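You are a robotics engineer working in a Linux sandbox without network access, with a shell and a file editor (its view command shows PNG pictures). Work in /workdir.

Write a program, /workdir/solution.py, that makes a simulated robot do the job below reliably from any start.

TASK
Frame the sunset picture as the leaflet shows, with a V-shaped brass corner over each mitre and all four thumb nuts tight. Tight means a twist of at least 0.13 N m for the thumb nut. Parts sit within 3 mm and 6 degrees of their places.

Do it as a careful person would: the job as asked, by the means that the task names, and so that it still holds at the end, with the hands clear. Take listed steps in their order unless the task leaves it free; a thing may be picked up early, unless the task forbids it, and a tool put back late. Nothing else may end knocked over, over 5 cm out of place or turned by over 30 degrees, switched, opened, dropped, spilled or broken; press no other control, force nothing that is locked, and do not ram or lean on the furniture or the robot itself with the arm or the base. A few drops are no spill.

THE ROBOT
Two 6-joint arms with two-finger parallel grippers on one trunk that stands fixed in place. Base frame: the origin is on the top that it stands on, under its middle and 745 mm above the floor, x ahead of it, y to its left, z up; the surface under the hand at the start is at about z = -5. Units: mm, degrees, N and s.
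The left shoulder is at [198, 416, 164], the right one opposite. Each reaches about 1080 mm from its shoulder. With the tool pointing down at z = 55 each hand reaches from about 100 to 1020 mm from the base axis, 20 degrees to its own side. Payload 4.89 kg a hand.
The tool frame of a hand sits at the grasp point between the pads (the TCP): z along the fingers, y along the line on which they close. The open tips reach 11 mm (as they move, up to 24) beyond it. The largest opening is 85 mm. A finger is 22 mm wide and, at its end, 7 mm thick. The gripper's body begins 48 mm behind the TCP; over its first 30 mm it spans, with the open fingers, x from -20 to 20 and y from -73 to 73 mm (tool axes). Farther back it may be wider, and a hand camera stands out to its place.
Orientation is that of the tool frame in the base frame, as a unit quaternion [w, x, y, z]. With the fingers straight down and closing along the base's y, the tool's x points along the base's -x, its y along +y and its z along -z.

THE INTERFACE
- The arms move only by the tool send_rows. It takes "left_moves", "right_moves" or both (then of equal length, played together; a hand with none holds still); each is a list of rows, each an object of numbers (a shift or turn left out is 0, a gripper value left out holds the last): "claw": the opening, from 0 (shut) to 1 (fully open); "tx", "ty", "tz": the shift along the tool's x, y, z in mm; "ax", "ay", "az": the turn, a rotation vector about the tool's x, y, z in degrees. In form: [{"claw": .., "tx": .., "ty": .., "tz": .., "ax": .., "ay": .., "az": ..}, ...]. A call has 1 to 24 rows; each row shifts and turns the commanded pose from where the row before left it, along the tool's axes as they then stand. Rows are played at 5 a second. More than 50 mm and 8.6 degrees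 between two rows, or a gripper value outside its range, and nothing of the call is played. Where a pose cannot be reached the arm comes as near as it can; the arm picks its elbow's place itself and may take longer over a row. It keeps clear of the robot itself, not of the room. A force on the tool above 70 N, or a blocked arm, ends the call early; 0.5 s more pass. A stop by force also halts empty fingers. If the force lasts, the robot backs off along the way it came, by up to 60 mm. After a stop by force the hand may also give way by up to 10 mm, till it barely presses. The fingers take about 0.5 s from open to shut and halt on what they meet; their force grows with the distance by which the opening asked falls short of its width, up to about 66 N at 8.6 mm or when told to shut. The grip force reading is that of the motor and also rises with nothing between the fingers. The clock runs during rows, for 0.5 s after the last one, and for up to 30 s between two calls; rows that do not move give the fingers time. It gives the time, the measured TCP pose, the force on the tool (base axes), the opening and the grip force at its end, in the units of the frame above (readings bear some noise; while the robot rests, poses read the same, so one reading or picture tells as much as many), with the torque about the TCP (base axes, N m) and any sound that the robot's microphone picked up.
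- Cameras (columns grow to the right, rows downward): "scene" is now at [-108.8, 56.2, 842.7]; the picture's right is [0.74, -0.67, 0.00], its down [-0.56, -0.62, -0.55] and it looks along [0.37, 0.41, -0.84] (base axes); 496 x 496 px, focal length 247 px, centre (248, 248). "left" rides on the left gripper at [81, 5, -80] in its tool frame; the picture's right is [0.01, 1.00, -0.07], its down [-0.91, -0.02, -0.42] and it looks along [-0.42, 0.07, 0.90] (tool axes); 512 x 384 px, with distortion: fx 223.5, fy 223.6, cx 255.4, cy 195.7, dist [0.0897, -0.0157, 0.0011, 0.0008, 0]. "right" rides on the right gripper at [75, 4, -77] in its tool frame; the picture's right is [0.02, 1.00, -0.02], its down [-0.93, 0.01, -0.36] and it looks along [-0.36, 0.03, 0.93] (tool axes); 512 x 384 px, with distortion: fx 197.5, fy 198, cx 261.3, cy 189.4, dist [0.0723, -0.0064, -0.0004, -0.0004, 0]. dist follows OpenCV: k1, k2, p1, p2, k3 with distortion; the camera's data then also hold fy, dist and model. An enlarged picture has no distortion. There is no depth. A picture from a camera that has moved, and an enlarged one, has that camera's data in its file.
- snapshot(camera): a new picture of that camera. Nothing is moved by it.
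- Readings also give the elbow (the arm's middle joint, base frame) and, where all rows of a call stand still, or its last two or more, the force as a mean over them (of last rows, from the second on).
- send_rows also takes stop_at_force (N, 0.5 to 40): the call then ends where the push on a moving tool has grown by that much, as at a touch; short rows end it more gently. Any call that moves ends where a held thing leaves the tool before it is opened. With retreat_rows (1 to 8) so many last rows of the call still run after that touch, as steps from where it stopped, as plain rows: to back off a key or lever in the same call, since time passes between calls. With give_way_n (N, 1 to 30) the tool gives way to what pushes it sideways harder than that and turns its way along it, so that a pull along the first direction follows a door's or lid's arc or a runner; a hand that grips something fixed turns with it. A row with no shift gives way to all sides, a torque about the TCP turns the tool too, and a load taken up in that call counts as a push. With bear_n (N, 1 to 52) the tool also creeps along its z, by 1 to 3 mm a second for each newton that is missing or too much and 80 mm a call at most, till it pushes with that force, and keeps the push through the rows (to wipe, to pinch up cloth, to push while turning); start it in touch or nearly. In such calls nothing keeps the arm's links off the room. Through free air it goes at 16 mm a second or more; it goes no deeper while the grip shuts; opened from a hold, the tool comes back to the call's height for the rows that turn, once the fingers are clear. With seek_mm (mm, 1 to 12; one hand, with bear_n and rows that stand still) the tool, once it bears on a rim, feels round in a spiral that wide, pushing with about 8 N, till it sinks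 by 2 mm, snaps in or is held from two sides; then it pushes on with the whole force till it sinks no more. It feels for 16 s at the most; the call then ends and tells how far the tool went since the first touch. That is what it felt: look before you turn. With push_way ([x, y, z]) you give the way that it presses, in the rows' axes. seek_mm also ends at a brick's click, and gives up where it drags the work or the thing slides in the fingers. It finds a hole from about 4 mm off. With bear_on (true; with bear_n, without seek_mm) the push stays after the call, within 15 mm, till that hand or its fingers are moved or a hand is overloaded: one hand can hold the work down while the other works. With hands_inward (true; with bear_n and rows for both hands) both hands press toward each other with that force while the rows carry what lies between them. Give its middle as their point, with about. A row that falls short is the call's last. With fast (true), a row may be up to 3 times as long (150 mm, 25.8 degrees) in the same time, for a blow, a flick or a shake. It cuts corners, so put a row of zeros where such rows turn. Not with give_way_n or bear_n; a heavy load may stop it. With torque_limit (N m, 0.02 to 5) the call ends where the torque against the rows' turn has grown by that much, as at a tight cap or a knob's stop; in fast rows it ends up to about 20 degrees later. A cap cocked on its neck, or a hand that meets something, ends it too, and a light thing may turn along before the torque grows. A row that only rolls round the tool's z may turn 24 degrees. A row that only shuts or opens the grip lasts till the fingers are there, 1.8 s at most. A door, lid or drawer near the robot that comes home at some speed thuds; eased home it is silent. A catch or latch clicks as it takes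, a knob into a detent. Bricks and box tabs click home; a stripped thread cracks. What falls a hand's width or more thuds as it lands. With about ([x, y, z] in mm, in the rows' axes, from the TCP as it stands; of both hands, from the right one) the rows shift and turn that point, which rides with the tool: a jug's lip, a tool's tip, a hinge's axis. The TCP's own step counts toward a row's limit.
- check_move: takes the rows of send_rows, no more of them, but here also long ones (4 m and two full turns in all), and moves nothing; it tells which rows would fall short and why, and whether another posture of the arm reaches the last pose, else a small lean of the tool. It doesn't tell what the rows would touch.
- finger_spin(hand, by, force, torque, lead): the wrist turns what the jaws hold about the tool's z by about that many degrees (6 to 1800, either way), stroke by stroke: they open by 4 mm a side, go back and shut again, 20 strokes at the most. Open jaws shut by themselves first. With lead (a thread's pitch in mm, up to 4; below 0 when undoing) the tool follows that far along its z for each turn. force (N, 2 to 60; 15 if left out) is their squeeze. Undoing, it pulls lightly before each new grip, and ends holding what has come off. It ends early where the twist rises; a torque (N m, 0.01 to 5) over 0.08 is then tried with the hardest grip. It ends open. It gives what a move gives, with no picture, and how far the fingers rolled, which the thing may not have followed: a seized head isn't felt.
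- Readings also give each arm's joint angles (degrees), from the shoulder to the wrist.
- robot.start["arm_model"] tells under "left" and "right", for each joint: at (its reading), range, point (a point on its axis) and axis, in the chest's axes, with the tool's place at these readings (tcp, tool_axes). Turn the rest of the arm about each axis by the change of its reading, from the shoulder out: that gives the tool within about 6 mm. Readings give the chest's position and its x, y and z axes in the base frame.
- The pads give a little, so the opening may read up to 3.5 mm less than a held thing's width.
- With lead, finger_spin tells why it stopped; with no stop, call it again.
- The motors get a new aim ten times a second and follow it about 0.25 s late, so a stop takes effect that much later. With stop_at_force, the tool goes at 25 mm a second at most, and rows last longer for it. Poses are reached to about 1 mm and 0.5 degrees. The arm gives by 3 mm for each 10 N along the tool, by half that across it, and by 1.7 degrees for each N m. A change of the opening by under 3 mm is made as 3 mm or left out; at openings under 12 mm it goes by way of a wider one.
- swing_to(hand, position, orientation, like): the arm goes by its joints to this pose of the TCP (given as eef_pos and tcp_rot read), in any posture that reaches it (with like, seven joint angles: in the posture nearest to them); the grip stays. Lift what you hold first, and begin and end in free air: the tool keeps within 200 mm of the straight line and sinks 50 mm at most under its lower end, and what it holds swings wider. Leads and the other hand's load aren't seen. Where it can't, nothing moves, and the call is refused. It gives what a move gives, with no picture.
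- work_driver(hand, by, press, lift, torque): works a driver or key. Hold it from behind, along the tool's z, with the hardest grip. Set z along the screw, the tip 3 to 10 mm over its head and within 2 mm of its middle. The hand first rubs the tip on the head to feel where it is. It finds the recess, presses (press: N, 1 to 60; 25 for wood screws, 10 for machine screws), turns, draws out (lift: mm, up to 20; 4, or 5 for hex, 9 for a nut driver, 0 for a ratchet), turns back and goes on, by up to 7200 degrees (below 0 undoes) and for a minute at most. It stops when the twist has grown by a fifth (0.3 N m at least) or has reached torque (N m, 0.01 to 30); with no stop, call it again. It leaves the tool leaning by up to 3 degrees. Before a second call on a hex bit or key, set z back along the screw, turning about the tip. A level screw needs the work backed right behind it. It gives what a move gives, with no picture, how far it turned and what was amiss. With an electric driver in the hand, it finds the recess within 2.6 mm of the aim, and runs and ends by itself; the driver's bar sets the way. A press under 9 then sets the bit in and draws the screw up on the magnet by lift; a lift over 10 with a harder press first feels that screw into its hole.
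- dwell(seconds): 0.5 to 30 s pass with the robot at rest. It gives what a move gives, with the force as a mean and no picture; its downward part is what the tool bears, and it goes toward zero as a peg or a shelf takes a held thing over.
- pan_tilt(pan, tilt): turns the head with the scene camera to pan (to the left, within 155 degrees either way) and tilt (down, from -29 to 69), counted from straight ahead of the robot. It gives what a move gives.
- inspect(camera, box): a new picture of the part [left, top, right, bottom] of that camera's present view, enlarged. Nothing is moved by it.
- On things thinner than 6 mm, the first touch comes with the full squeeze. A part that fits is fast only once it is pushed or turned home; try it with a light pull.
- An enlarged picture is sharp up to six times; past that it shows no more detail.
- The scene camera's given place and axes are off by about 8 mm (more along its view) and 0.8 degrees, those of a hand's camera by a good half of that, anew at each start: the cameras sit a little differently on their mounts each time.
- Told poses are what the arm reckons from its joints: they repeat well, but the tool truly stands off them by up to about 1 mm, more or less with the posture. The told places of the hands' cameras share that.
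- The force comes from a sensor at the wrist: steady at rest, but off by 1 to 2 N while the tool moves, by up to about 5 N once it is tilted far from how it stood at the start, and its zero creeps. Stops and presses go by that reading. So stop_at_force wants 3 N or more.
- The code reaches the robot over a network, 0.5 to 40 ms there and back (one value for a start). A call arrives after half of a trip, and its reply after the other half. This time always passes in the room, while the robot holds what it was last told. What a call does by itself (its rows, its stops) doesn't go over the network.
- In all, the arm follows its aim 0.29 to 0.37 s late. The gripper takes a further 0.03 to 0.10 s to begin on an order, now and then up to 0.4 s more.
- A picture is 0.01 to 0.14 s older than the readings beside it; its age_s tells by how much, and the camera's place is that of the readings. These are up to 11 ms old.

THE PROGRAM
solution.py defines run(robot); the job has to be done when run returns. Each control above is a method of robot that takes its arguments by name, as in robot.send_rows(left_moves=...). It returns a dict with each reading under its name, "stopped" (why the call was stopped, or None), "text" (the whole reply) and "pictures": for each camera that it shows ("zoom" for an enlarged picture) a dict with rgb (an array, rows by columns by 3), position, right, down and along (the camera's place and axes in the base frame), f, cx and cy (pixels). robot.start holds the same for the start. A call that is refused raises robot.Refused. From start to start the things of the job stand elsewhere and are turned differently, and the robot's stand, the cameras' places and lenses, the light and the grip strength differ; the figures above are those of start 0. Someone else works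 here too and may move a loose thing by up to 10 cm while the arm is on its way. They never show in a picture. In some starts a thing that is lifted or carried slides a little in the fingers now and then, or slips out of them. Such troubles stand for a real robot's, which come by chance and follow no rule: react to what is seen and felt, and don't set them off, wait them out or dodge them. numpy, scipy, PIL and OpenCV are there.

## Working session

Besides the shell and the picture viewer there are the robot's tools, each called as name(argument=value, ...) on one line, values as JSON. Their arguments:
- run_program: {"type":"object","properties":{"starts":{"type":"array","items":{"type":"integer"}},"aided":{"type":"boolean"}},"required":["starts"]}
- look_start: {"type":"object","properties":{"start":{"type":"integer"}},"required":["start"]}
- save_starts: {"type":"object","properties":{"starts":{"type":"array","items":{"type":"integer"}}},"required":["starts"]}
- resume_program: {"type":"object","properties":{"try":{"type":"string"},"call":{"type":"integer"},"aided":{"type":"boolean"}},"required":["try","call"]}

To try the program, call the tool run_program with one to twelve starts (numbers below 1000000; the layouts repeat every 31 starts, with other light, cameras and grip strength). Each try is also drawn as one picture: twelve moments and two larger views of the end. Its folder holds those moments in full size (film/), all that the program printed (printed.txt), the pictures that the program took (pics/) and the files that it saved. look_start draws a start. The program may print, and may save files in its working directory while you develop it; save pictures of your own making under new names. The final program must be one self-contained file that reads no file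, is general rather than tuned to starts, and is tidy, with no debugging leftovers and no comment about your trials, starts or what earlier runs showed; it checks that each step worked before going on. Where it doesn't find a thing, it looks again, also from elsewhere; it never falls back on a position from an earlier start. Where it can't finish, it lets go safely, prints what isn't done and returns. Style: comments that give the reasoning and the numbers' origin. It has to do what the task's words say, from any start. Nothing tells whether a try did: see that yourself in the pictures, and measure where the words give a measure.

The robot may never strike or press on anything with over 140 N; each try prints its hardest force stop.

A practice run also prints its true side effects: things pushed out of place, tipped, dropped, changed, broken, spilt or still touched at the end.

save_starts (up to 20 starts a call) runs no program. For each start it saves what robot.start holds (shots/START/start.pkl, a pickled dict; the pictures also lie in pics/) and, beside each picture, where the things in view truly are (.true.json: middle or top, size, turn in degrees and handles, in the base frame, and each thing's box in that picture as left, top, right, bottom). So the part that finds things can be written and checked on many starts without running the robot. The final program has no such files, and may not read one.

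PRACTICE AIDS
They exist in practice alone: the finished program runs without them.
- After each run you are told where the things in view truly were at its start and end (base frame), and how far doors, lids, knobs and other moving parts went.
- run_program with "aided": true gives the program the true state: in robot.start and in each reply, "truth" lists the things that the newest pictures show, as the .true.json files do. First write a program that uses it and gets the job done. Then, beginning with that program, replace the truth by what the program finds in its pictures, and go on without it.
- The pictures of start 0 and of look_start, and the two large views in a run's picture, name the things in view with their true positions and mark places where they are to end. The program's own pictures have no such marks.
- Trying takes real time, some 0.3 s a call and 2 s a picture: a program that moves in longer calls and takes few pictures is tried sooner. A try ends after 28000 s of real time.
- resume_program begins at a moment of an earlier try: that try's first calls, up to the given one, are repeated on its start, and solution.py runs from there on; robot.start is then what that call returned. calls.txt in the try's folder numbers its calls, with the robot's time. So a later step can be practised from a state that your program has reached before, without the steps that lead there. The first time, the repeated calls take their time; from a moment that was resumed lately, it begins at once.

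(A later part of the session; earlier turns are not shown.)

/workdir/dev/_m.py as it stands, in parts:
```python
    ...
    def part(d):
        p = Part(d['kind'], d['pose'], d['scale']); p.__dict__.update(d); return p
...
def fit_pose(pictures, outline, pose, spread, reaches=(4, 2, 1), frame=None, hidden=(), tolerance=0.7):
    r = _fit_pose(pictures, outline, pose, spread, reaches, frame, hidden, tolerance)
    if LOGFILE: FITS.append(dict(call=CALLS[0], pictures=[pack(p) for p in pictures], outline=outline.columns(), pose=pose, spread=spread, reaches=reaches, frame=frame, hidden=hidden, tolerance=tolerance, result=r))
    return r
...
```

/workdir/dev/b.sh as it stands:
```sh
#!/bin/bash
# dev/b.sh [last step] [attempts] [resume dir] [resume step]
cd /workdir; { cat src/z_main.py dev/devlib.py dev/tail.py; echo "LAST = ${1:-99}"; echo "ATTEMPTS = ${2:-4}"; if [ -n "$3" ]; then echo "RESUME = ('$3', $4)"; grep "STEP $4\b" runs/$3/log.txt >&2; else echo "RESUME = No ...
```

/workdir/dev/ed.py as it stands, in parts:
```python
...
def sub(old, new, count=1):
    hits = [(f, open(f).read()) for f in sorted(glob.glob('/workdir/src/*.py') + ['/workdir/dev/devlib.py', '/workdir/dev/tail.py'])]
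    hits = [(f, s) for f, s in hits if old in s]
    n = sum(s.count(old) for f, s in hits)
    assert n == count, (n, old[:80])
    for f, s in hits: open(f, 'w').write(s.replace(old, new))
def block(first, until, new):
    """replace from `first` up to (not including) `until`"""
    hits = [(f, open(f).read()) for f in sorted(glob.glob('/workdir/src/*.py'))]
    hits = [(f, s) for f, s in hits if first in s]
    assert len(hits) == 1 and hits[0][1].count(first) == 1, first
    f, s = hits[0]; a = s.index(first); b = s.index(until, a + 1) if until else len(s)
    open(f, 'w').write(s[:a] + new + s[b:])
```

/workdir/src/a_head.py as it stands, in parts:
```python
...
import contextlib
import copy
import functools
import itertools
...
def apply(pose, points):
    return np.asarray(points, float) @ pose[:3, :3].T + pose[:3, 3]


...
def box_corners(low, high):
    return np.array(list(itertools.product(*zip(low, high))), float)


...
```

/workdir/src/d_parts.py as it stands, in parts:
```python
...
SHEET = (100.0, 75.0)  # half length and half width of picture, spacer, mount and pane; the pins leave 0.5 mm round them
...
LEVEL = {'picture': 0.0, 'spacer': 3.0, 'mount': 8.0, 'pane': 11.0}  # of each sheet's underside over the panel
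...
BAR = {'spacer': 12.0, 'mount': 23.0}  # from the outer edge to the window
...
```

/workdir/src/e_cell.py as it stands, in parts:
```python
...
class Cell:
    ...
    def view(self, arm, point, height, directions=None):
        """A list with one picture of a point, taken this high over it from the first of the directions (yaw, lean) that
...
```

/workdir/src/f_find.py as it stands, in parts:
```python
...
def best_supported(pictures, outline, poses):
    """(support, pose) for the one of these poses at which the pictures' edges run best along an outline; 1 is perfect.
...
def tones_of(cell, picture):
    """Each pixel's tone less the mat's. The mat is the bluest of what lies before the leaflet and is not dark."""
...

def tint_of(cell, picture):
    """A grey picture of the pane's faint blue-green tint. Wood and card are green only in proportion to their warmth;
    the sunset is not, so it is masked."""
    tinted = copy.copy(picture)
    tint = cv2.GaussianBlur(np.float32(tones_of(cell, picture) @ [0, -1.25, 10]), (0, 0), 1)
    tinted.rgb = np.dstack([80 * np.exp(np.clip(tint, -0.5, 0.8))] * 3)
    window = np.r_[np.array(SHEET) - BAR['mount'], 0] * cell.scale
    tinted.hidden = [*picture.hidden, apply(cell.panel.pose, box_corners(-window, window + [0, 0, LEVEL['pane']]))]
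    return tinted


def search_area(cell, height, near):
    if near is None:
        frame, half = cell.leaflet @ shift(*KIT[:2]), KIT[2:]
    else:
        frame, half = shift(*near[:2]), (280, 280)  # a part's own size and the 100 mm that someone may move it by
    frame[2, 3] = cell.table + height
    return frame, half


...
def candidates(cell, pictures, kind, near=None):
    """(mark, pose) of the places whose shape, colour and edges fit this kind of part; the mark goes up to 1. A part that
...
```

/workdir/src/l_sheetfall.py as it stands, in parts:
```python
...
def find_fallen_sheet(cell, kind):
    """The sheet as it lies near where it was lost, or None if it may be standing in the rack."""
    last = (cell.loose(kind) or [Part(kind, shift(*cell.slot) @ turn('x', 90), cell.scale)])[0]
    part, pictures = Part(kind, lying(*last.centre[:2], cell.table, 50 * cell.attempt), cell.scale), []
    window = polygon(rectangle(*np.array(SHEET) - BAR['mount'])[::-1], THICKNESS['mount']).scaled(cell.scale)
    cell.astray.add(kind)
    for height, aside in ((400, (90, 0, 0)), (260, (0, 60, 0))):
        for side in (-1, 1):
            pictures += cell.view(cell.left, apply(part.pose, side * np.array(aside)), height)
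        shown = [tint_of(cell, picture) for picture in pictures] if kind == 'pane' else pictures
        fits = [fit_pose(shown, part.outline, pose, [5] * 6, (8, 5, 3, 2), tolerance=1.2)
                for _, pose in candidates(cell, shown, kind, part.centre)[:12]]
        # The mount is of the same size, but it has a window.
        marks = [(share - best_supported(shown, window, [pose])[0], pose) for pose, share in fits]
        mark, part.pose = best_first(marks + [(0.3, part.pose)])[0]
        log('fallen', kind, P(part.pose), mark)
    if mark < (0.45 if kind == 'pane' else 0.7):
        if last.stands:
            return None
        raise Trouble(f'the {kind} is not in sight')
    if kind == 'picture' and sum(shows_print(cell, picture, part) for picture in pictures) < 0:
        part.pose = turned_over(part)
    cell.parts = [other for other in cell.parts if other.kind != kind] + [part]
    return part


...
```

```bash
cd /workdir && cat dev/devlib.py dev/tail.py dev/inject.py dev/sim.py dev/t53.py
```

```text
import pickle, os, time, traceback, builtins
np.set_printoptions(suppress=True, precision=2, linewidth=200)
TRACE = []; CALLS = [0]; TRUTH = {}; DEBUG = []; START = [None]; NOW = [0]; LOG = []; T0 = time.time()
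def log(*a):
    LOG.append(' '.join([f'[{CALLS[0]} {NOW[0]:.0f}s]'] + [str(round(float(x), 2) if isinstance(x, (float, np.floating)) else x) for x in a]))
    if LOGFILE: open('log.txt', 'a').write(LOG[-1] + '\n')
LOGFILE = False
_call = Cell.call
def call(self, name, **kw):
    CALLS[0] += 1
    r = _call(self, name, **kw); NOW[0] = r.get('time', NOW[0])
    if r.get('truth'): TRUTH['now'] = r['truth']
    TRACE.append(dict(call=CALLS[0], name=name, args=kw, **{k: v for k, v in r.items() if k != 'pictures'}))
    for line in r.get('text', '').split('\n'):
        if any(w in line.lower() for w in ('sound', 'heard', 'left the', 'slid', 'short', 'thud', 'crack', 'click')): log('   TEXT', line[:200])
    return r
Cell.call = call
def P(pose): return np.r_[pose[:3, 3], yaw_of(pose), tilt_of(pose)].round(1)
def save(cell, name):
    part = lambda p: {k: v for k, v in p.__dict__.items() if not k.startswith('nominal')}
    state = dict(cell={k: v for k, v in cell.__dict__.items() if k not in ('parts', 'left', 'right', 'panel', 'robot', 'working', 'readings')}, parts=[part(p) for p in cell.parts], panel=part(cell.panel) if cell.panel else None,
                 readings={k: v for k, v in cell.readings.items() if k not in ('pictures', 'truth')}, working=cell.working.name,
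                 arms={a.name: {k: v for k, v in a.__dict__.items() if k not in ('cell', 'chain')} for a in (cell.left, cell.right)}, calls=CALLS[0], start=START[0])
    pickle.dump(state, open(f'state_{name}.pkl', 'wb'))
def load(robot, path):
    state = pickle.load(open(path, 'rb'))
    class Fake: start = state['start']
    cell = Cell(Fake); cell.robot = robot; START[0] = state['start']
    cell.__dict__.update(state['cell']); cell.readings.update(state['readings']); cell.readings.update(robot and robot.start or {}); cell.working = getattr(cell, state['working'])
    def part(d):
        p = Part(d['kind'], d['pose'], d['scale']); p.__dict__.update(d); return p
    cell.parts = [part(d) for d in state['parts']]; cell.panel = part(state['panel']) if state['panel'] else None
    for a in (cell.left, cell.right): a.__dict__.update(state['arms'][a.name])
    CALLS[0] = state['calls']
    return cell
NAMES = {'frame back panel': 'panel', 'sunset picture': 'picture', 'black spacer': 'spacer', 'cream window mount': 'mount', 'clear pane': 'pane',
         'long frame rail': 'long rail', 'short frame rail': 'short rail', 'brass corner': 'corner', 'thumb nut': 'nut'}
def truth_pose(t, s):
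    k = NAMES[t['name']]; T = lying(*t['centre'], t['yaw'])
    if k == 'panel': return T @ shift(z=(13 - 24.25) * s)
    if k in ('picture', 'pane') and t['tilt'] > 45: return T @ turn('x', 90) @ shift(z=-1.5 * s)
    if k in THICKNESS: return T @ shift(z=-THICKNESS[k] / 2 * s)
    if k in RAIL_HALF: return T @ turn('z', 180) @ shift(0, -3 * s, -11 * s)
    if k == 'corner': return T @ turn('z', 180) @ shift(17.5 * s, 17.5 * s, -2 * s)
    return T @ shift(z=-6.75 * s)
def from_truth(cell, things):
    s = [t for t in things if t['name'] == 'frame back panel'][0]['size'][0] / 238
    cell.scale = s
    for t in things:
        if t['name'] in NAMES:
            p = Part(NAMES[t['name']], truth_pose(t, s), s)
            if p.kind == 'panel': cell.panel = p
            else: cell.parts.append(p)
        if t['name'] == 'framing leaflet': cell.leaflet = lying(*t['centre'][:2], t['foot_top_z'][0], t['yaw'] + 90) @ shift(-t['size'][1] / 2)
FITS = []; PICS = []
def pack(p): return dict({k: v for k, v in p.__dict__.items() if k not in ('clear', 'grain')}, rgb=cv2.imencode('.jpg', p.rgb.astype(np.uint8), [cv2.IMWRITE_JPEG_QUALITY, 97, cv2.IMWRITE_JPEG_SAMPLING_FACTOR, cv2.IMWRITE_JPEG_SAMPLING_FACTOR_444])[1])
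def unpack(d):
    p = Picture.__new__(Picture); p.__dict__.update(d); p.rgb = cv2.imdecode(d['rgb'], 1).astype(np.float32); return p
_fit_pose = fit_pose
def fit_pose(pictures, outline, pose, spread, reaches=(4, 2, 1), frame=None, hidden=(), tolerance=0.7):
    r = _fit_pose(pictures, outline, pose, spread, reaches, frame, hidden, tolerance)
    if LOGFILE: FITS.append(dict(call=CALLS[0], pictures=[pack(p) for p in pictures], outline=outline.columns(), pose=pose, spread=spread, reaches=reaches, frame=frame, hidden=hidden, tolerance=tolerance, result=r))
    return r
_init = Picture.__init__
def init(self, *a, **k):
    _init(self, *a, **k); self.call = CALLS[0]; self.truth = TRUTH.get('now')
    if LOGFILE:
        PICS.append(self)
        if len(PICS) > 12: PICS[-13] = pack(PICS[-13])
Picture.__init__ = init
def dump():
    pickle.dump(TRACE, open('trace.pkl', 'wb'))
    pickle.dump(dict(fits=FITS, debug=DEBUG), open('fits.pkl', 'wb')); pickle.dump([p if isinstance(p, dict) else pack(p) for p in PICS], open('pics.pkl', 'wb'))

def print(text):
    log(text)
    if not text.startswith('Done'): builtins.print(f'[{CALLS[0]}]', text[:150], flush=True)
def run(robot):
    global LOGFILE
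    LOGFILE = True; index = -1
    try:
        if RESUME: cell = load(robot, f'/workdir/runs/{RESUME[0]}/state_{RESUME[1]}.pkl')
        else: cell = Cell(robot); START[0] = dict(robot.start, pictures={k: dict(v, rgb=None) for k, v in robot.start['pictures'].items()})
        if RESUME and len(RESUME) > 2:
            kind, x, y, CALLS[0] = RESUME[2:]; cell.astray.add(kind); part = cell.loose(kind)[0]; part.pose = lying(x, y, cell.table, yaw_of(part.pose))
            for a in cell.left, cell.right: a.reset_aim()
            cell.working = max((cell.left, cell.right), key=lambda a: np.abs(a.joints - a.parking).max())
        for index, step in list(enumerate(STEPS))[RESUME[1] if RESUME else 0:LAST]:
            save(cell, index); log('STEP', index, step[0])
            if not carry_out(cell, *step): print(f'NOT DONE from step {index}'); break
        else: save(cell, index + 1); log('STEP', index + 1)
        if cell.panel: cell.attempt = 0; cell.view(cell.working, cell.panel.pose[:3, 3], 230); log('final panel', P(cell.panel.pose), cell.scale)
        carry_out(cell, 'taking the hands clear', lambda cell: cell.park(cell.working))
    except Exception: builtins.print(traceback.format_exc()[-700:])
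    builtins.print(f'end step {index} sim {NOW[0]:.0f} real {time.time() - T0:.0f} cpu {time.process_time():.0f}')
    dump()
# practice only: lets parts fall on purpose, to try the recovery
FUSE = [None]; RNG = [None]
_send, _take_up, _carry_out = Arm.send, take_up, carry_out
ARMED = [False]
def send(self, rows, **options):
    if self.held and FUSE[0] is not None and not options:
        k = int(max(0, FUSE[0]) / 0.2)
        if k < len(rows):
            FUSE[0] = None; was = self.opening
            rows = [dict(r) for r in rows[:k + 3]] + [{}] * max(0, k + 3 - len(rows)); rows[k]['claw'] = max(was + 5, 12.5) / 85
            _send(self, [r or {'tx': 0} for r in rows]); self.reset_aim(); log('DROPPED', self.held.kind, P(self.pose))
            raise Trouble('dropped')
        FUSE[0] -= 0.2 * len(rows) + 0.5
    elif options: FUSE[0] = None
    return _send(self, rows, **options)
Arm.send = send
def take_up(cell, arm, part, width, pose):
    if ARMED[0]: FUSE[0] = RNG[0].uniform(0.6, 5.0); ARMED[0] = False
    _take_up(cell, arm, part, width, pose)
def carry_out(cell, name, *a):
    if RNG[0] is None: RNG[0] = np.random.default_rng(int(abs(sum(START[0]['pictures']['scene']['position'])) * 10) + SEED)
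    ARMED[0] = RNG[0].random() < max([p for k, p in CHANCE.items() if k in name and 'find' not in name] or [0]); FUSE[0] = None
    ok = _carry_out(cell, name, *a)
    if not ok: print(f'FAILED {name}')
    return ok or any(k in name for k in GO_ON)
def tighten(cell, nut): nut.done = True
def print(text):
    log(text)
    if 'FAILED' in text or 'NOT' in text: builtins.print(f'[{CALLS[0]}]', text[:150], flush=True)
# kinematic dry run of the whole job with perfect perception: python3 dev/sim.py layouts...
exec(open('/workdir/dev/lay.py').read()); exec(open('/workdir/src/z_main.py').read())
ATTEMPTS = 2
class Fake:
    class Refused(Exception): pass
    def __init__(self, n):
        self.world = W = mk(n); self.start = dict(W.robot.start); self.n = n; self.width = 0; self.rows = 0; self.worst = {}; self.step = ''; self.strokes = 0; self.touch = False
        self.size = ([t['size'] for t in W.things if 'leaflet' in t['name']] or [[430, 196, 270]])[0]; W.leaflet_half = self.size[0] / 2
        self.q, self.aim = {}, {}
        for a in (W.left, W.right): self.aim[a.name] = a.pose; self.q[a.name] = a.chain.follow(a.pose, a.joints)
        self.open = dict(left=85, right=85)
    def note(self, key, v):
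        if v < self.worst.get(key, (999,))[0]: self.worst[key] = (round(v), self.step)
    def send_rows(self, left_moves=None, right_moves=None, **kw):
        h = 'left' if left_moves else 'right'; W = self.world; a = getattr(W, h); b = W.other(a); c = a.chain; stopped = None
        theirs = b.chain.spheres(self.q[b.name])
        for row in left_moves or right_moves:
            self.rows += 1; self.aim[h] = self.aim[h] @ motion([row.get(k, 0) for k in ('tx', 'ty', 'tz', 'ax', 'ay', 'az')])
            if 'claw' in row: self.open[h] = max(85 * row['claw'], self.width)
            q = c.follow(self.aim[h], self.q[h])
            if q is None or (q < c.range[:, 0]).any() or (q > c.range[:, 1]).any() or q[2] > 158.8 or q[1] < -58: self.aim[h] = c.forward(self.q[h]); stopped = f'limit {q}'; break
            self.q[h] = q; S = c.spheres(q)
            self.note('leaflet', np.min(W.leaflet_distance(S) - c.radii))
            for p in W.loose('picture', 'pane'): self.note('sheet', np.min((p.distance(S) - c.radii)[c.swings & (c.link < 5)]))
            self.note('arm', np.min(np.linalg.norm(S[:, None] - theirs, axis=2) - c.radii[:, None] - b.chain.radii))
        if 'torque_limit' in kw or 'stop_at_force' in kw and self.touch: stopped = 'asked'
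        T = self.aim[h]; x, y, z, w = Rotation.from_matrix(T[:3, :3]).as_quat(); j = np.zeros(7); j[c.used] = self.q[h]
        return {'stopped': stopped, 'text': '', 'time': self.rows / 5, h + '_eef_pos': T[:3, 3], h + '_tcp_rot': [w, x, y, z], h + '_joint angles': j, h + '_opening': self.open[h], h + '_grip_force': 50}
    def snapshot(self, camera): return {'pictures': {camera: None}}
class Picture:
    def __init__(self, *a, **k): self.hidden = []; self.told = self.pose = np.eye(4); self.place = np.array([0, 5000 * (-1) ** FLIP, 0]); self.call = 0
Cell.overview = Cell.look = lambda self, arm: Picture(); Cell.enlarge = lambda *a: Picture(); Cell.arm_bodies = lambda *a: []
_view = Cell.view
def view(self, arm, point, *a):
    r = _view(self, arm, point, *a)
    if not r: R.blind.append(R.step + arm.name[0])
    return r
Cell.view = view
def leaflet_places(cell, pictures): return [(1, R.world.leaflet.copy())]
def fit_leaflet(pictures, pose): return pose, R.world.leaflet_half, 1
def candidates(cell, pictures, kind, near=None, *a):
    if not pictures: return []
    if kind == 'panel': return [(1, (cell.panel or R.world.panel).pose)]
    if kind == 'rack': return [(1, R.rack)]
    return [(1, p.pose) for p in R.world.loose(kind)]
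def picture_candidates(cell, pictures, near=None): return [(1, p.pose) for p in R.world.loose('picture')] if pictures else []
def fit_edges(pictures, at, start, *a, **k): n = np.array(start, float); n[10] = R.world.scale; return n, 1
def fit_pose(pictures, outline, pose, *a, **k): return pose, float(len(pictures) > 0)
def climb(p, o, pose, *a): return 1, pose
def feel(*a, f=feel): return 0 * f(*a)
def stand_on_panel(*a, f=stand_on_panel):
    R.touch = True; r = f(*a); R.touch = False; return r
def tones_of(*a): return np.zeros((2, 2, 3))
def sample(p, im, points): return np.ones((*points.shape[:2], 3) if points.shape[1] > 20 else points.shape[:2]), np.ones(points.shape[:2], bool)
def likeness(t, r): return t
_lap = look_at_picture
def look_at_picture(cell, arm):
    p = _lap(cell, arm); cell.parts = [q for q in cell.parts if q.kind != 'pane'] + [Part('pane', R.world.loose('pane')[0].pose, cell.scale)]; return p
def foot_corner(*a): return None
def centre_on_stud(*a): pass
def twist(*a): return True
class Map:
    def __init__(self, pictures, images, frame, half, step):
        self.points = ground_grid(frame, *(np.arange(-h, h, step) for h in half)); d = [p.distance(self.points, axes=2) for p in R.world.parts]
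        d += [box_distance(self.points[..., :2] - a.chain.base[:2], -100, 100) for a in (R.world.left, R.world.right)]
        d += [box_distance(apply(inverse(lying(*t['centre'], t['yaw'])), self.points)[..., :2], -np.array(t['size'][:2]) / 2, np.array(t['size'][:2]) / 2) for t in R.world.things if any(w in t['name'] for w in ('rest', 'rack', 'leaflet'))]
        self.values = np.min(d, 0) > 0
_take_up, _tighten, _note = take_up, tighten, note_seated
def take_up(cell, arm, part, width, pose):
    R.width = width; R.world.parts.remove(min(R.world.loose(part.kind), key=lambda p: np.linalg.norm(p.centre - part.centre))); _take_up(cell, arm, part, width, pose); R.width = 0
def tighten(cell, nut): R.width = grip_width(nut); _tighten(cell, nut); R.width = 0
def print(text):
    if 'Trouble' in text: R.troubles.append(R.step + text[text.index(':'):])
def dry(n, flip=0, last=99):
    global R, FLIP, cell
    FLIP = flip % 2; R = Fake(n); R.troubles, R.blind = [], []; t = time.time(); LOG.clear()
    a, b = R.world.loose('picture', 'pane'); R.rack = lying(*(a.centre + b.centre)[:2] / 2, R.world.table, yaw_of(a.pose))
    if flip // 2: a.kind, b.kind = b.kind, a.kind
    have = {k: len(R.world.loose(k)) for k in ORDER}; cell = Cell(R); missing = ''
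    for i, step in enumerate(STEPS[:last]):
        R.step = str(i); k = step[2] if len(step) > 2 else 'nut' if 'nut' in step[0] else None
        if k and not R.world.loose(k): missing += k[0]; continue
        if not carry_out(cell, *step): R.troubles.append('FAILED'); break
    R.step = 'end'; carry_out(cell, 'x', lambda cell: cell.park(cell.working))
    plans = [l.split() for l in LOG if ' plan ' in l][1::2]
    builtins.print(n, f'{time.time() - t:.0f}s', R.rows // 5, *[f'{k}={v[0]}@{v[1]}' for k, v in R.worst.items()], ''.join(w[w.index('lean') - 1][0] + w[w.index('lean') + 1].strip('0')[:1] for w in plans),
                   [l.split('plans ')[1][2:].split(',')[0] for l in LOG if 'plans ' in l], 'slide' * any('slid' in l for l in LOG), missing and 'missing ' + missing, R.blind or '', list(dict.fromkeys(R.troubles)) or '', flush=True)
if sys.argv[0].endswith('sim.py'):
    for n in sys.argv[1:]:
        try: dry(int(n) % 31, int(n) // 31)
        except Exception: builtins.print(n, traceback.format_exc()[-160:].replace("\n", " "))
exec(open('dev/off.py').read())
ims = []
for n in map(int, sys.argv[2:]):
    run = f'runs/{sys.argv[1]}_start{n}'; cell = load(None, run + '/state_drop.pkl'); c0 = CALLS[0]
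    kind = 'pane' if cell.seated('mount') else 'picture'; cell.astray.add(kind)
    ps = [unpack(p) for p in pickle.load(open(run + '/pics.pkl', 'rb')) if p['call'] > c0][:3]
    t = [t for t in ps[-1].truth if NAMES.get(t['name']) == kind][0]
    for pictures in (ps[:1], ps[1:]):
        t0 = time.time(); shown = [tint_of(cell, p) for p in pictures] if kind == 'pane' else pictures
        part = Part(kind, np.eye(4), cell.scale); cs = candidates(cell, shown, kind, np.array(t['centre'])); out = []
        for mark, pose in cs[:8]:
            pose, share = _fit_pose(shown, part.outline, pose, (5,) * 6, (8, 5, 3, 2), tolerance=1.2)
            out.append((share, mark, pose))
        share, mark, pose = best_first(out)[0]
        print(n, kind, len(pictures), f'share {share:.2f} mark {mark:.2f} top {cs[0][0]:.2f}', (pose[:3, 3] + [0, 0, 1.5] - t['centre']).round(1), round(tilt_of(pose)), t['tilt'], f'{time.time() - t0:.0f}s', [(round(float(s), 2), round(float(m), 2)) for s, m, p in out if np.linalg.norm(p[:3, 3] - t['centre']) > 20][:3], flush=True)
    if kind == 'pane': ims += [draw(p, part.outline.moved(pose)) for p in shown]
if ims: sheet(ims, c=2)
```

```bash
cd /workdir && cat src/g_survey.py; dev/b.sh 99 9; python3 dev/sim.py 0 31; python3 dev/t53.py 042 321 323
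```

```text
# ---------------------------------------------------------------------------------------------------------------------
# Looking round, and measuring the panel and the hand cameras against each other

def find_leaflet(cell):
    """Finds the leaflet roughly, from high up and close to the left arm's base, where nothing can be in the way."""
    arm = cell.left
    for each in (cell.left, cell.right):
        cell.draw_in(each)
    pictures = [Picture(cell.call('snapshot', camera='scene')['pictures']['scene'], hidden=cell.arm_bodies())]
    for azimuth in np.array([20, -35]) - 10 * cell.attempt:
        cell.travel(arm, lying(*arm.chain.base[:2], PARKED[1], azimuth) @ shift(x=PARKED[0]) @ turn('y', -15) @ DOWN)
        pictures.append(cell.look(arm))
        pictures[-1].hidden = cell.arm_bodies(arm)
    places = leaflet_places(cell, pictures)
    log('leaflet', places[0][0], P(places[0][1]))
    if not places or places[0][0] < 0.3:  # look-alikes reach 0.27
        raise Trouble('the leaflet is not in sight')
    cell.leaflet = places[0][1]
    cell.choose_parking()


def survey(cell):
    """Pictures of the whole mat from a row of places 420 mm up. Each survey takes another row, to see behind things."""
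    x, aside = ((-230, 0), (-370, 90), (-200, -70))[cell.surveys % 3]
    cell.surveys += 1
    pictures, yaw = [], yaw_of(cell.leaflet)
    for y in range(-380, 600, 235):
        point = apply(cell.leaflet, [x, y + aside, 0])
        arm = cell.handiest(point)
        cell.change_to(arm)
        heading = cell.heading(arm, point)  # the picture's long side goes across the mat; far places are seen at a slant
        pictures += cell.view(arm, point, 420, directions_of((yaw + 90, yaw - 90), (10, -8))
                              + directions_of((heading, heading + 180, yaw + 90, yaw - 90), (0, -12, 25, -25, -35)))
    return pictures + [cell.overview(point)]


def get_ready(cell):
    """Finds leaflet and panel, calibrates the left camera, and notes where the parts are."""
    if cell.leaflet is None:
        find_leaflet(cell)
    pictures = survey(cell)
    for _, pose in leaflet_places(cell, pictures)[:1]:
        pose, half, share = fit_leaflet(pictures, pose)
        log('leaflet', P(pose), half, share)
        if share > 0.6:
            cell.leaflet, cell.leaflet_half = pose, half + 5
    panels = []
    for cell.scale in (0.94, 1.0, 1.06):  # kits differ in size by some percent
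        panels += [(mark, Part('panel', pose, cell.scale)) for mark, pose in candidates(cell, pictures, 'panel')[:1]]
    if not panels or best_first(panels)[0][0] < 0.15:
        raise Trouble('the back panel is not in sight')
    cell.panel = best_first(panels)[0][1]
    cell.scale = cell.panel.scale
    calibrate(cell, cell.left)
    for picture in pictures[:-1]:  # the last one is the head's
        picture.pose = picture.told @ motion(cell.left.camera_error)
    take_stock(cell, pictures)
    clear_of_base(cell)


def call_in_right(cell):
    """The right camera is measured now, while the panel is still bare. If that hand can't get there, it isn't used."""
    if np.linalg.norm((cell.panel.pose[:3, 3] - cell.right.chain.base)[:2]) < 880 and cell.attempt < 3:
        if cell.attempt:
            cell.change_to(cell.left)
            find_panel_again(cell, cell.left)
        cell.change_to(cell.right)
        calibrate(cell, cell.right)


def take_stock(cell, pictures):
    """Replaces what was known of the loose parts by what these pictures show."""
    cell.parts = cell.seated(*ORDER) + cell.loose('pane')
    if not cell.seated('picture'):
        found = picture_candidates(cell, pictures)
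        if not found:
            raise Trouble('the picture is not in sight')
        log('   seen picture', P(found[0][1]), found[0][0])
        note_picture(cell, found[0][1])
    cell.carry = CARRY
    for kind in LOOKS:
        if kind in ORDER and kind not in UPRIGHT and cell.free_seats(kind):
            cell.parts += [part for _, part in detect(cell, pictures, kind)[:len(cell.free_seats(kind))]]


def note_picture(cell, pose):
    """The pane hardly shows. Until the rack has been seen whole, the arms reckon with one on either side."""
    cell.parts = [part for part in cell.parts if part.kind not in ('picture', 'pane')]
    cell.parts += [Part(kind, pose @ shift(z=side * SLOT_GAP * cell.scale), cell.scale)
                   for kind, side in (('picture', 0), ('pane', -1), ('pane', 1))]
    cell.slot = pose[:3, 3]
    cell.choose_parking()


def frame_outline(cell):
    """The edges that show where the panel is, in its frame: its own, and those of the parts that cover them."""
    outline = cell.panel.outline
    for sheet in [part for part in cell.seated('picture', *BAR) if part.done][-1:]:  # it has play, so it counts for less
        outline += sheet.outline[::2].moved(sheet.seat)
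    for rail in cell.seated(*RAIL_HALF):
        outline = outline[apply(inverse(rail.seat), outline.points)[:, 1] < -RAIL_IN * cell.scale - 8]
    for rail in cell.seated(*RAIL_HALF):  # without their mitres; the sheets keep them at the outer end of their play
        edges = rail.outline
        outline += edges[(np.abs(edges.outward[:, 1]) > 0.99) | (edges.wall[:, 2] == 0)].moved(rail.seat @ shift(y=0.4))
    for corner in cell.seated('corner'):  # seen at a slant, it hides the rails' edges beside it too
        outline = outline[corner.distance(apply(cell.panel.pose, outline.points), axes=2) > 11]
        outline += corner.outline.moved(corner.seat)
    return outline


def calibrate(cell, arm):
    """Finds how the hand's camera truly sits, together with the panel's pose and, the first time, its height and scale.

    Turned views fix the camera's place across the tool, leaning ones its place along it, near and far ones the scale."""
    centre, carry, pictures = cell.panel.pose[:3, 3], cell.carry, []
    for yaw, lean, height in ((0, 8, 400), (-90, 10, 190), (0, 12, 190), (0, -15, 220), (0, 35, 220), (90, 35, 220),
                              (90, -15, 220), (90, 10, 190), (170, 10, 200)):
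        yaws = cell.heading(arm, centre) + yaw + np.array([0, -20, 20, 180])
        pictures += cell.view(arm, centre, height, directions_of(yaws, (lean, lean / 2)))
        if pictures:
            cell.carry = CARRY  # from the first view on, the hand stays over the panel
    cell.carry = carry
    if len(pictures) < 4:
        raise Trouble(f'the {arm.name} arm reaches too few views of the panel')
    first = not cell.other(arm).calibrated
    nominal, guess = cell.panel.nominal, cell.panel.pose

    def outline_at(numbers):
        return nominal.scaled(numbers[10], numbers[11]).moved(guess @ lying(*numbers[6:10]))

    spread = [5, 5, 5, 0.5, 0.5, 0.5, 8, 8, 6 if first else 0.3, 3, 0.03 if first else 1e-4, 0.05]
    numbers, share = fit_edges(pictures, outline_at, [0] * 10 + [cell.scale, 0], spread, (16, 10, 6, 4, 2, 1.2, 1),
                               camera_at=lambda picture, numbers: picture.told @ motion(numbers[:6]))
    log('calibration', arm.name, len(pictures), numbers, share)
    if share < 0.7:
        raise Trouble(f'the {arm.name} camera could not be measured against the panel')
    arm.camera_error, arm.calibrated = numbers[:6], True
    if first:
        cell.scale = cell.panel.scale = numbers[10]
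        cell.set_panel(guess @ lying(*numbers[6:10]))
        cell.table = cell.leaflet[2, 3] = cell.panel.pose[2, 3] - PANEL[2] * cell.scale


def measure_panel(cell, pictures, guess, reaches, least=0.62):
    """Fits the frame's edges; True if enough of them fit. A panel that has slid along two sides still fits by half."""
    nuts = [body for nut in cell.seated('nut') for body in Part('nut', guess @ nut.seat, cell.scale).bodies()]
    pose, share = fit_pose(pictures, frame_outline(cell), guess, reaches[0] * np.array([0.7, 0.7, 1e-4, 1e-4, 1e-4, 0.3]),
                           reaches, hidden=nuts, tolerance=0.7 * reaches[-1])
    log('panel', six_of(inverse(cell.panel.pose) @ pose)[[0, 1, 5]], share)
    if share > least:
        cell.set_panel(pose)
    return share > least


def find_panel_again(cell, arm):
    old, outline = cell.panel.pose, frame_outline(cell)[::3]
    pictures, found = cell.view(arm, old[:3, 3], 330), []
    for pose in [old] + [pose for _, pose in candidates(cell, pictures, 'panel', old[:3, 3])[:4]]:
        pose = pose @ turn('z', 180 * (apart(old, pose)[1] > 90))
        found.append(climb(pictures, outline, pose, np.diag([2, 2, 0, 0, 0, 0.7])[[5, 0, 1, 5, 0, 1]], 12))
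    if not measure_panel(cell, pictures, best_first(found)[0][1], (6, 3, 2)):
        raise Trouble('the back panel is not where it was')
    return pictures
2750 solution.py
0 72s 441 leaflet=45@16 sheet=178@4 arm=140@0 lllll1l1llllllll1 ['16', '16'] slide   
0 72s 449 leaflet=45@16 sheet=178@4 arm=140@0 lllll1l1llllllll1 ['16', '16'] slide   
321 pane 1 share 0.63 mark 0.28 top 0.33 [-0.1  1.6 -3.7] 8 172 4s []
321 pane 2 share 0.75 mark 0.18 top 0.30 [ 0.1 -0.1 -1.1] 8 172 5s []
323 pane 1 share 0.76 mark 0.05 top 0.07 [-0.3 -3.  -2.3] 9 12 6s [(0.68, 0.04), (0.7, 0.04)]
323 pane 2 share 0.77 mark 0.04 top 0.08 [ 0.6 -0.4 -0.5] 12 12 6s [(0.56, 0.04), (0.52, 0.03), (0.52, 0.03)]
```

```bash
cd /workdir && cp -r src old/src_ctx11 && cat dev/ed.py && python3 - <<'E'
exec(open('dev/ed.py').read())
block('def tint_of(cell, picture):', 'def search_area', '''def show_tint(cell, picture):
    """Makes it a grey picture of the pane's faint blue-green tint. Wood and card are green only in proportion to their
    warmth; the sunset is not, so it is masked."""
    window = np.r_[np.array(SHEET) - BAR['mount'], 0] * cell.scale
    picture.hidden.append(apply(cell.panel.pose, box_corners(-window, window + [0, 0, LEVEL['pane']])))
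    tint = cv2.GaussianBlur(np.float32(tones_of(cell, picture) @ [0, -1.25, 10]), (0, 0), 1)
    picture.rgb = np.dstack([80 * np.exp(np.clip(tint, -0.5, 0.8))] * 3)
    return picture


''')
sub('import copy\n', '')
sub('''            pictures += cell.view(cell.left, apply(part.pose, side * np.array(aside)), height)
        shown = [tint_of(cell, picture) for picture in pictures] if kind == 'pane' else pictures
        fits = [fit_pose(shown, part.outline, pose, [5] * 6, (8, 5, 3, 2), tolerance=1.2)
                for _, pose in candidates(cell, shown, kind, part.centre)[:12]]''', '''            for picture in cell.view(cell.left, apply(part.pose, side * np.array(aside)), height):
                pictures.append(show_tint(cell, picture) if kind == 'pane' else picture)
        fits = [fit_pose(pictures, part.outline, pose, [5] * 6, (8, 5, 3, 2), tolerance=1.2)
                for _, pose in candidates(cell, pictures, kind, part.centre)[:12]]''')
sub('best_supported(shown, window', 'best_supported(pictures, window')
E
sed -i 's/FUSE\[0\] = RNG\[0\].uniform(0.6, 5.0)/FUSE[0] = RNG[0].uniform(0.6, 7.5 if part.kind in UPRIGHT else 5.0)/' dev/inject.py
cat src/i_flat.py
```

```text
import glob
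def sub(old, new, count=1):
    hits = [(f, open(f).read()) for f in sorted(glob.glob('/workdir/src/*.py') + ['/workdir/dev/devlib.py', '/workdir/dev/tail.py'])]
    hits = [(f, s) for f, s in hits if old in s]
    n = sum(s.count(old) for f, s in hits)
    assert n == count, (n, old[:80])
    for f, s in hits: open(f, 'w').write(s.replace(old, new))
def block(first, until, new):
    """replace from `first` up to (not including) `until`"""
    hits = [(f, open(f).read()) for f in sorted(glob.glob('/workdir/src/*.py'))]
    hits = [(f, s) for f, s in hits if first in s]
    assert len(hits) == 1 and hits[0][1].count(first) == 1, first
    f, s = hits[0]; a = s.index(first); b = s.index(until, a + 1) if until else len(s)
    open(f, 'w').write(s[:a] + new + s[b:])

# ---------------------------------------------------------------------------------------------------------------------
# The parts that lie flat: they are taken from above and lowered straight onto their seats

CLEARLY = 0.77  # of the edges of a part that lies as it should, at least this share fits; of a fallen one, less
HOVER = 55.0  # a carried part's underside over the panel, clear of the studs
UNDER = 5.0  # the tips reach this far under spacer and mount, for a safe hold; these drop the last bit between the pins
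ENGAGED = 6.2  # a nut's height over its seat when its thread meets the stud's; on top of the stud it is 9.5


def grip_width(part):
    return {**BAR, 'corner': 2 * LEG_HALF, 'nut': 2 * NUT_RADIUS}.get(part.kind, RAIL_OUT + RAIL_IN) * part.scale


def grips_of(part, lean):
    """The tool's poses on a part, each with a cost. Near a base or the leaflet the tool has to lean; it does so about
    the line on which the fingers close, and by 30 degrees at most toward the camera, which would get too low."""
    s, kind, width = part.scale, part.kind, grip_width(part)
    if kind in BAR:  # across a side, best the middle of a long one
        low, (a, b) = -UNDER, np.array(SHEET) * s - width / 2
        places = [(turn('z', yaw) @ shift(x, b), abs(x) / 20) for yaw in (0, 180) for x in (0, -30, 30)]
        places += [(turn('z', yaw) @ shift(y=a), 3) for yaw in (90, 270)]
    elif kind in RAIL_HALF:  # by its lip, so that the inner finger stays over the pane
        low = (RAIL_HEIGHT - RAIL_LIP) * s + 1.5
        places = [(shift(x, (RAIL_OUT - RAIL_IN) / 2 * s), abs(x) / 5) for x in (0, -20, 20)]
    elif kind == 'corner':  # across a leg
        low, out = -0.3, LEG_HALF * s + 17 + abs(lean) / 10
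        places = [(lying(-out, 0, 0, 180), 0), (lying(0, -out, 0, 270), 0)]
    else:
        low, places = 3.5, [(turn('z', yaw), 0) for yaw in range(0, 180, 45)]
    grips = []
    for (place, cost), yaw, angle in itertools.product(places, (0, 180), {lean, -lean} - {-45}):
        sin, cos = np.sin(np.radians(angle)), np.cos(np.radians(angle))  # the 22 mm wide tips then hold with a corner
        tips = shift(-11 * cos * angle / 45, 0, low + 11 * abs(sin)) @ turn('y', angle)
        hidden = 3 * (kind == 'corner' and yaw == 180)  # the knee then lies behind the fingers, for the camera
        hidden += max(0, -angle) / 8 * (kind != 'nut')  # and a low camera sees little of part and panel
        grips.append((place @ turn('z', yaw) @ tips @ shift(z=tip_reach(width)) @ DOWN, cost + hidden + lean / 3))
    return grips


def hand_room(cell, part, tool, opening, floor=-np.inf):
    """How near the fingers (22 mm wide, 7 mm thick at the end, then spreading) and the camera get to the table and to other
    parts. The floor on which the part lies does not count: the tips stop on that."""
    profile = [(0, 0), (7, 0), (9, 10), (12, 22), (16, 36), (28, 48), (38, 62), (63 - opening / 2, 81)]
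    fingers = [(x, side * (opening / 2 + out), tip_reach(opening) - up)
               for x in (-11, -4, 4, 11) for side in (-1, 1) for out, up in profile]
    points = apply(tool, np.r_[fingers, box_corners((60, -34, -124), (108, 39, -76))])
    points[:, 2] = np.maximum(points[:, 2], floor + 4)
    gaps = [other.distance(points).min() for other in [cell.panel, *cell.parts] if other is not part]
    return min(gaps + [points[:, 2].min() - cell.table] * bool(floor < cell.table - 50))


def is_covered(cell, arm, part, tool):
    """Whether the frame stands between the hand's camera and a part."""
    ray = np.linspace(part.centre, (tool @ arm.mount)[:3, 3], 30)
    return any(other.distance(ray).min() < 5 for other in cell.seated(*RAIL_HALF))


def plan_flat(cell, part):
    """The arm, grip and seat for a part, chosen so that the others of its kind can also get to a seat; or None.

    Room beyond 12 mm earns nothing, so a plain grip by the arm that is at work wins wherever it will do."""
    seats = cell.free_seats(part.kind)
    parts = [part, *(other for other in cell.loose(part.kind) if other is not part)][:len(seats)]
    best = {}
    for lean in (0, 15, 30, 45):
        for arm in cell.arms:
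            putting = {}  # a round nut gives the same few tool poses again and again

            def put_ease(seat):
                tool = cell.panel.pose @ seat @ grip
                key = (tool.round(1) + 0).tobytes()
                if key not in putting:
                    putting[key] = cell.ease(arm, [tool, shift(z=45) @ tool], apply(inverse(grip), part.hull()))
                return putting[key]

            for grip, cost in grips_of(part, lean):
                cost += 2 * (arm is not cell.working)
                for i, each in enumerate(parts):
                    tool = each.pose @ grip
                    take = min(cell.ease(arm, [tool, shift(z=70) @ tool]),
                               4 * hand_room(cell, each, tool, grip_width(each) + 10, each.pose[2, 3]))
                    blind = 3 * is_covered(cell, arm, each, shift(z=16) @ tool)
                    for j, turns in enumerate(seats if take > 0 else []):
                        seat = max(turns, key=put_ease)
                        ease = min(take, put_ease(seat))
                        mark = min(4 * ease - 9, ease, 12) + 0.01 * (take + put_ease(seat)) - cost - blind
                        if ease > 0 and mark > best.get((i, j), [-99])[0]:
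                            best[i, j] = mark, arm, grip, seat
        orders = [order for order in itertools.permutations(range(len(seats)), len(parts)) if (0, order[0]) in best]
        marks = {order: [best.get(pair, [-50])[0] for pair in enumerate(order)] for order in orders}
        order = max(orders, key=lambda order: sum(marks[order]), default=None)
        if order and min(marks[order]) > 12 - (lean + 15) / 3:  # more lean could not do better
            break
    if not order:
        return None
    log('plan', part.kind, best[0, order[0]][1].name, 'lean', round(tilt_of(best[0, order[0]][2])), np.array(marks[order]))
    return best[0, order[0]][1:]


def shows_bore(picture, nut):
    """Whether a nut is upside down: the rim of its 6 mm bore is a step from light to dark, while a dome's middle gleams."""
    middles = ground_grid(nut.pose @ shift(z=NUT_HEIGHT * nut.scale), *[np.arange(-3, 3.1, 0.5)] * 2).reshape(-1, 1, 3)
    inner, outer = (sample(picture, np.log(picture.rgb.sum(2) + 30), middles + circle(0, 0, 0, radius, count=24).points)[0]
                    for radius in (2.4 * nut.scale, 4 * nut.scale))
    log('bore', np.percentile(outer - inner, 35, axis=1).max())
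    return np.percentile(outer - inner, 35, axis=1).max() > 0.1


def measure_part(cell, arm, part, pictures, spread, reaches):
    """Refines a lying part's pose from pictures, the last one just taken. Returns the share of its edges that fit."""
    if part.kind in ('corner', 'nut'):
        pictures = [cell.enlarge(arm, pictures[-1], part.bodies(), 10)]
    if part.kind == 'nut' and 'nut' in cell.astray and spread > 2 and shows_bore(pictures[0], part):
        return 0
    if part.kind == 'nut':  # the gleams and shades on its dome are stronger than its edge, so only the material counts
        pictures[0].rgb = np.dstack([100 * brassiness(tones_of(cell, pictures[0]))] * 3)
    tip = spread if part.kind in BAR and len(pictures) > 1 else 1e-3  # these lie on bars, and may have tipped off one
    height = spread / 4 if part.kind == 'corner' else tip  # their rest is 11 to 13 mm high
    spreads = spread, spread, height, tip, tip, 1e-3 if part.kind == 'nut' else spread
    # The spacer's two edges and its shadow's are easily taken for each other, so its fit starts from places round about.
    asides = itertools.product((0, -10, 10) if part.kind == 'spacer' else (0,), repeat=2)
    fits = [fit_pose(pictures, part.outline, part.pose @ shift(*aside), spreads, reaches) for aside in asides]
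    pose, share = max(fits, key=lambda fit: fit[1] + 0.1 * (fit is fits[0] and len(pictures) == 1))
    log('measure', part.kind, six_of(inverse(part.pose) @ pose), share)
    part.pose = pose
    return share


def look_closely(cell, arm, part):
    """Finds a part anew from straight above; someone may have moved it since it was last seen. Returns the share of its
    edges that fit."""
    two = part.kind in BAR or part.kind in cell.astray  # two views tell the height
    for _ in range(3):
        pictures = []
        for aside in (-45, 45) if two else (0,):
            pictures += cell.view(arm, part.centre + aside * part.pose[:3, int(part.kind in RAIL_HALF)], 240)
        others = [other.centre for other in cell.loose(part.kind) if other is not part]
        found = best_first((mark / np.hypot(80, np.linalg.norm(seen.centre - part.centre)), mark, seen)
                           for mark, seen in detect(cell, pictures, part.kind, part.centre)
                           if not any(np.linalg.norm((seen.centre - other)[:2]) < 12 for other in others))
        if not found:
            break
        _, mark, seen = found[0]
        if np.linalg.norm((seen.centre - part.centre)[:2]) < 20:
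            part.pose = seen.pose
            share = measure_part(cell, arm, seen, pictures, 4, (6, 4, 2.5, 1.5) if part.kind in BAR else (4, 2.5, 1.5))
            if LOOKS[part.kind][0] == 'brass' and mark < 0.3 and share < CLEARLY:  # a joint in a pine rest reaches 0.26
                break
            if share > (0.5 if part.kind in BAR or not two else CLEARLY):
                part.pose = seen.pose
            cell.parts += [other for _, mark, other in found[1:] if mark > 0.42]  # the survey may have missed these
            return share
        cell.mistaken += [(part.kind, part.pose[:2, 3])] * (part.kind not in cell.astray)
        part.pose = seen.pose
    raise cell.forget(part, 'is not where it seemed to be')


def take_flat(cell, arm, part, grip):
    """Takes a part, keeping an eye on it till the fingers are just above it."""
    width = grip_width(part)
    above, opening = {'corner': (25, 85), 'nut': (35, 50)}.get(part.kind, (50, width + 30))

    def watch(part, least):
        if not is_covered(cell, arm, part, arm.pose) and measure_part(cell, arm, part, [cell.look(arm)], 2, (3, 1.5, 1)) < least:
            raise Trouble(f'the {part.kind} has moved')

    cell.travel(arm, shift(z=above) @ part.pose @ grip, opening)
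    watch(part, 0.5)
    tool, under = part.pose @ grip, UNDER * (part.kind in BAR)
    arm.line(shift(z=16 + under) @ tool, opening=width + 10)
    watch(copy.copy(part), 0.35)  # the fingers now hide too much of it for a measurement
    if arm.lower(tool, step=4):
        if arm.pose[2, 3] > tool[2, 3] + under + 2.5:
            raise Trouble(f'the fingers met something beside the {part.kind}')
        arm.line(shift(z=0.3) @ arm.aim)
    grip = grip @ shift(*(inverse(tool) @ arm.pose)[:3, 3] * [1, 0, 1])  # the fingers centre the part
    take_up(cell, arm, part, width, part.pose)
    arm.hold = grip
    if part.kind in BAR:  # if it has tipped, the way has to allow for its lowest corner
        measure_hold(arm, part, [from_tool(arm, cell.look(arm))])


def from_tool(arm, picture):
    """The picture with its camera placed in the tool's frame, in which a held part stands still."""
    picture, back = copy.copy(picture), inverse(arm.pose)
    picture.pose, picture.hidden = back @ picture.pose, [apply(back, body) for body in picture.hidden]
    return picture


def centre_on_stud(cell, arm, picture, seat):
    """Rails and corners have play, so the aim is taken at the stud itself: a flat top 3 mm wide, with a 1 mm chamfer."""
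    tip = pose = cell.panel.pose @ shift(*seat[:2, 3], STUD[2] * cell.scale)
    close = cell.enlarge(arm, picture, tip[:3, 3], 8)
    rings = (circle(0, 0, 0, 1.5, count=24) + circle(0, 0, -1, 2.5, count=40)).scaled(cell.scale)
    for steps in (np.arange(-3.5, 3.6, 0.25), np.arange(-0.3, 0.31, 0.1)):
        support, pose = best_supported([close], rings, [pose @ shift(x, y) for x in steps for y in steps])
    log('stud', (pose - tip)[:2, 3], support)
    DEBUG.append(('stud', close.call, tip, pose))
    if support > 0.3:
        cell.set_panel(shift(*(pose - tip)[:2, 3]) @ cell.panel.pose)


def measure_hold(arm, part, pictures):
    """Finds how a part lies in the fingers. The pads fix it across them, but thin card may droop; and if the edges don't
    fit, it has slid down or swung between them."""
    fingers, droop = shift(z=tip_reach(arm.opening) - 3), 1.0 if part.kind in BAR else 0.1
    outline = {'nut': part.outline, 'corner': Outline(*part.outline.columns()[:3])}.get(part.kind, part.outline.solid())
    turns = (1e-3,) * 3 if part.kind == 'nut' else (droop, 0.15, 0.15)
    pose, share = fit_pose(pictures, outline, inverse(arm.hold), (0.5, 0.3, 0.2, *turns), (2.5, 1.5, 1), fingers)
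    if share < 0.9 and part.kind != 'nut':
        guesses = [fingers @ turn('y', a) @ turn('x', b * droop) @ inverse(arm.hold @ fingers)
                   for a in range(-10, 11, 5) for b in (-8, 0, 8)]
        fits = [fit_pose(pictures[-1:], outline, guess, (1, 0.3, 2, 4 * droop, 3, 0.2), (5, 3, 2, 1.5, 1), fingers)
                for guess in guesses]
        pose, share = max([(pose, share)] + [(slid, fit - 0.07) for slid, fit in fits], key=lambda pair: pair[1])
    log('in hand', six_of(inverse(fingers) @ pose @ arm.hold @ fingers), share)
    if share < 0.55:
        raise Trouble(f'the {part.kind} has shifted in the fingers')
    arm.hold = inverse(pose)


def aim_flat(cell, arm, part, seat):
    """Carries a part over its seat, measuring the panel and the part in the fingers on the way."""
    hover, small, held = shift(z=HOVER * cell.scale - seat[2, 3]) @ seat @ arm.hold, part.kind in ('corner', 'nut'), []
    camera = (hover @ arm.mount)[:3, 3]
    sight = (camera - hover[:3, 2] * (camera[2] - STUD[2] * cell.scale) / hover[2, 2])[:2]

    def look_at(place):
        stops = [cell.panel.pose @ shift(*share * (place - sight)) @ hover for share in (1, 0.7, 0.4, 0)]
        cell.travel(arm, next((stop for stop in stops if cell.ease(arm, [stop], arm.load) > 8), stops[-1]))
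        part.pose = arm.pose @ inverse(arm.hold)
        picture = cell.look(arm)
        held.append(from_tool(arm, cell.enlarge(arm, picture, part.bodies(), 8) if small else picture))
        picture.hidden += part.bodies()
        return picture

    # The hand first stops where its camera looks at the middle of the panel, and so sees edges all round. Spacer and mount
    # would hide the panel's near end from there, so that is looked at through their window.
    first = np.clip(sight, (-65, -40), (65, 40)) + 75 * hover[:2, 0] * (part.kind in BAR)
    for least in (0.72, 0.55):
        pictures = [look_at(first), look_at(seat[:2, 3] if small else sight)]
        if measure_panel(cell, pictures, cell.panel.pose, (3, 2, 1.5), least):
            break
        find_panel_again(cell, arm)
    else:
        raise Trouble('the back panel cannot be measured')
    if small:
        centre_on_stud(cell, arm, pictures[1], seat)
    cell.travel(arm, cell.panel.pose @ hover)
    measure_hold(arm, part, held[-2:])


def set_in(cell, arm, part, seat):
    """Lowers a part onto its pins or its stud, and lets go once it is down. Returns how much too high it seemed then."""
    s, place = cell.scale, cell.panel.pose @ seat
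    goal = shift(z=ENGAGED * s * (part.kind == 'nut')) @ place @ arm.hold
    if part.kind in RAIL_HALF:
        # A rail goes down 7 mm outside its place and then in between its neighbours, before the pins reach its holes.
        out = 7 * place[:3, 1]
        arm.line(shift(*out + [0, 0, (STUD[2] + 3) * s]) @ goal)
        if not arm.lower(shift(*out + [0, 0, 16.5 * s]) @ goal):
            arm.play([shift(*share * out + [0, 0, 16.5 * s]) @ goal for share in (0.7, 0.4, 0.2, 0, 0)])
    else:
        arm.settle(shift(z=(STUD[2] + 3) * s - seat[2, 3]) @ place @ arm.hold)
    arm.lower(shift(z=-2) @ goal, step=2.5)
    log('short', arm.pose[2, 3] - goal[2, 3], arm.force)
    force, home = 4 if part.kind in (*BAR, 'nut') else 9, goal[2, 3] + UNDER * (part.kind in BAR)
    if arm.pose[2, 3] > home + 0.8:  # heights are known to about 1 mm
        ease_home(arm, home + 1.8, force)
    # On top of its stud a nut is 3 mm too high; on their pins a corner is 5 mm and the others 13 or more. Less than that
    # comes of a slide in the fingers.
    high = arm.pose[2, 3] - home
    if high > {'nut': 1.8, 'corner': 3.8}.get(part.kind, 6):
        raise Trouble(f'the {part.kind} does not go down')
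    arm.held = None
    arm.grip(grip_width(part) + 24)  # a part may cling to a pad: at this width the pins strip it off
    note_seated(cell, part, seat)
    arm.rise(35)
    return high


def is_on_seat(cell, arm, part):
    """Sees from above whether a rail or a corner is on its seat. A glare may hide it, so it gets a second look."""
    for point in (cell.panel.pose[:3, 3], part.centre):
        pictures = cell.view(arm, point, 230)
        if not measure_panel(cell, pictures, cell.panel.pose, (6, 3, 1.5)):
            pictures = find_panel_again(cell, arm)
        pose, share = fit_pose(pictures, part.outline.solid(), part.pose, (1, 1, 1e-3, 1e-3, 1e-3, 1), (3, 2), tolerance=1.2)
        log('seat', part.kind, six_of(inverse(part.pose) @ pose)[[0, 1, 5]], share)
        if share > 0.45:
            return True
    return False


def choose_flat(cell, kind):
    """A loose part of this kind, measured and lying as it should, and the plan for it."""
    if cell.attempt > 1:
        cell.astray.add(kind)
    stray = kind in cell.astray - BAR.keys()
    if cell.attempt:  # the last attempt may have pushed the frame, whose own parts must not be taken for loose ones
        with contextlib.suppress(Trouble):  # a fallen card may hide it
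            find_panel_again(cell, cell.working)
    if not cell.loose(kind):
        take_stock(cell, survey(cell))
    if not cell.loose(kind):
        raise Trouble(f'no {kind} is in sight')
    part = cell.loose(kind)[0]
    for looks in range(8):
        plan = plan_flat(cell, part)
        cell.change_to(plan[0] if plan else cell.handiest(part.centre))
        share = look_closely(cell, cell.working, part)
        if share < 0.5 and not stray:
            raise cell.forget(part, 'is not where it seemed to be')
        doubted = stray and (share < CLEARLY or cell.attempt % 4 == 3 and not looks)  # or it keeps failing as it lies
        if not doubted or set_right(cell, part):
            plan = plan_flat(cell, part)
            if plan:
                return part, plan
            fetch(cell, part)
    raise cell.forget(part, 'cannot be brought to lie as it should')


def put_flat(cell, kind):
    part, (arm, grip, seat) = choose_flat(cell, kind)
    cell.change_to(arm)
    take_flat(cell, arm, part, grip)
    aim_flat(cell, arm, part, seat)
    high = set_in(cell, arm, part, seat)
    if kind in (*RAIL_HALF, 'corner'):
        top = shift(-PIN_GAP / 2 * part.scale, 0, BRASS * part.scale) if kind == 'corner' else shift(0, 8, RAIL_HEIGHT * part.scale)
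        if not is_on_seat(cell, arm, part) or high > 1.8 and feel(cell, part.pose @ top) > 2:
            cell.parts.insert(0, cell.parts.pop())
            part.seat = None
            cell.astray.add(kind)
            raise Trouble(f'the {kind} is not down on its seat')
    cell.astray.discard(kind)
    cell.spot = None


def put_card(cell, kind):
    """Spacer or mount. The side that was held went down by feel; the far one could still hang on a pin."""
    if not cell.seated(kind):
        put_flat(cell, kind)
    part = cell.seated(kind)[0]
    a, b = (np.array(SHEET) - BAR[kind] / 2) * cell.scale
    hand = apply(inverse(part.pose), cell.working.pose[:3, 3])[:2]
    check_sheet(cell, part, sorted([(0, b), (0, -b), (a, 0), (-a, 0)], key=lambda place: hand @ place)[:2])
```

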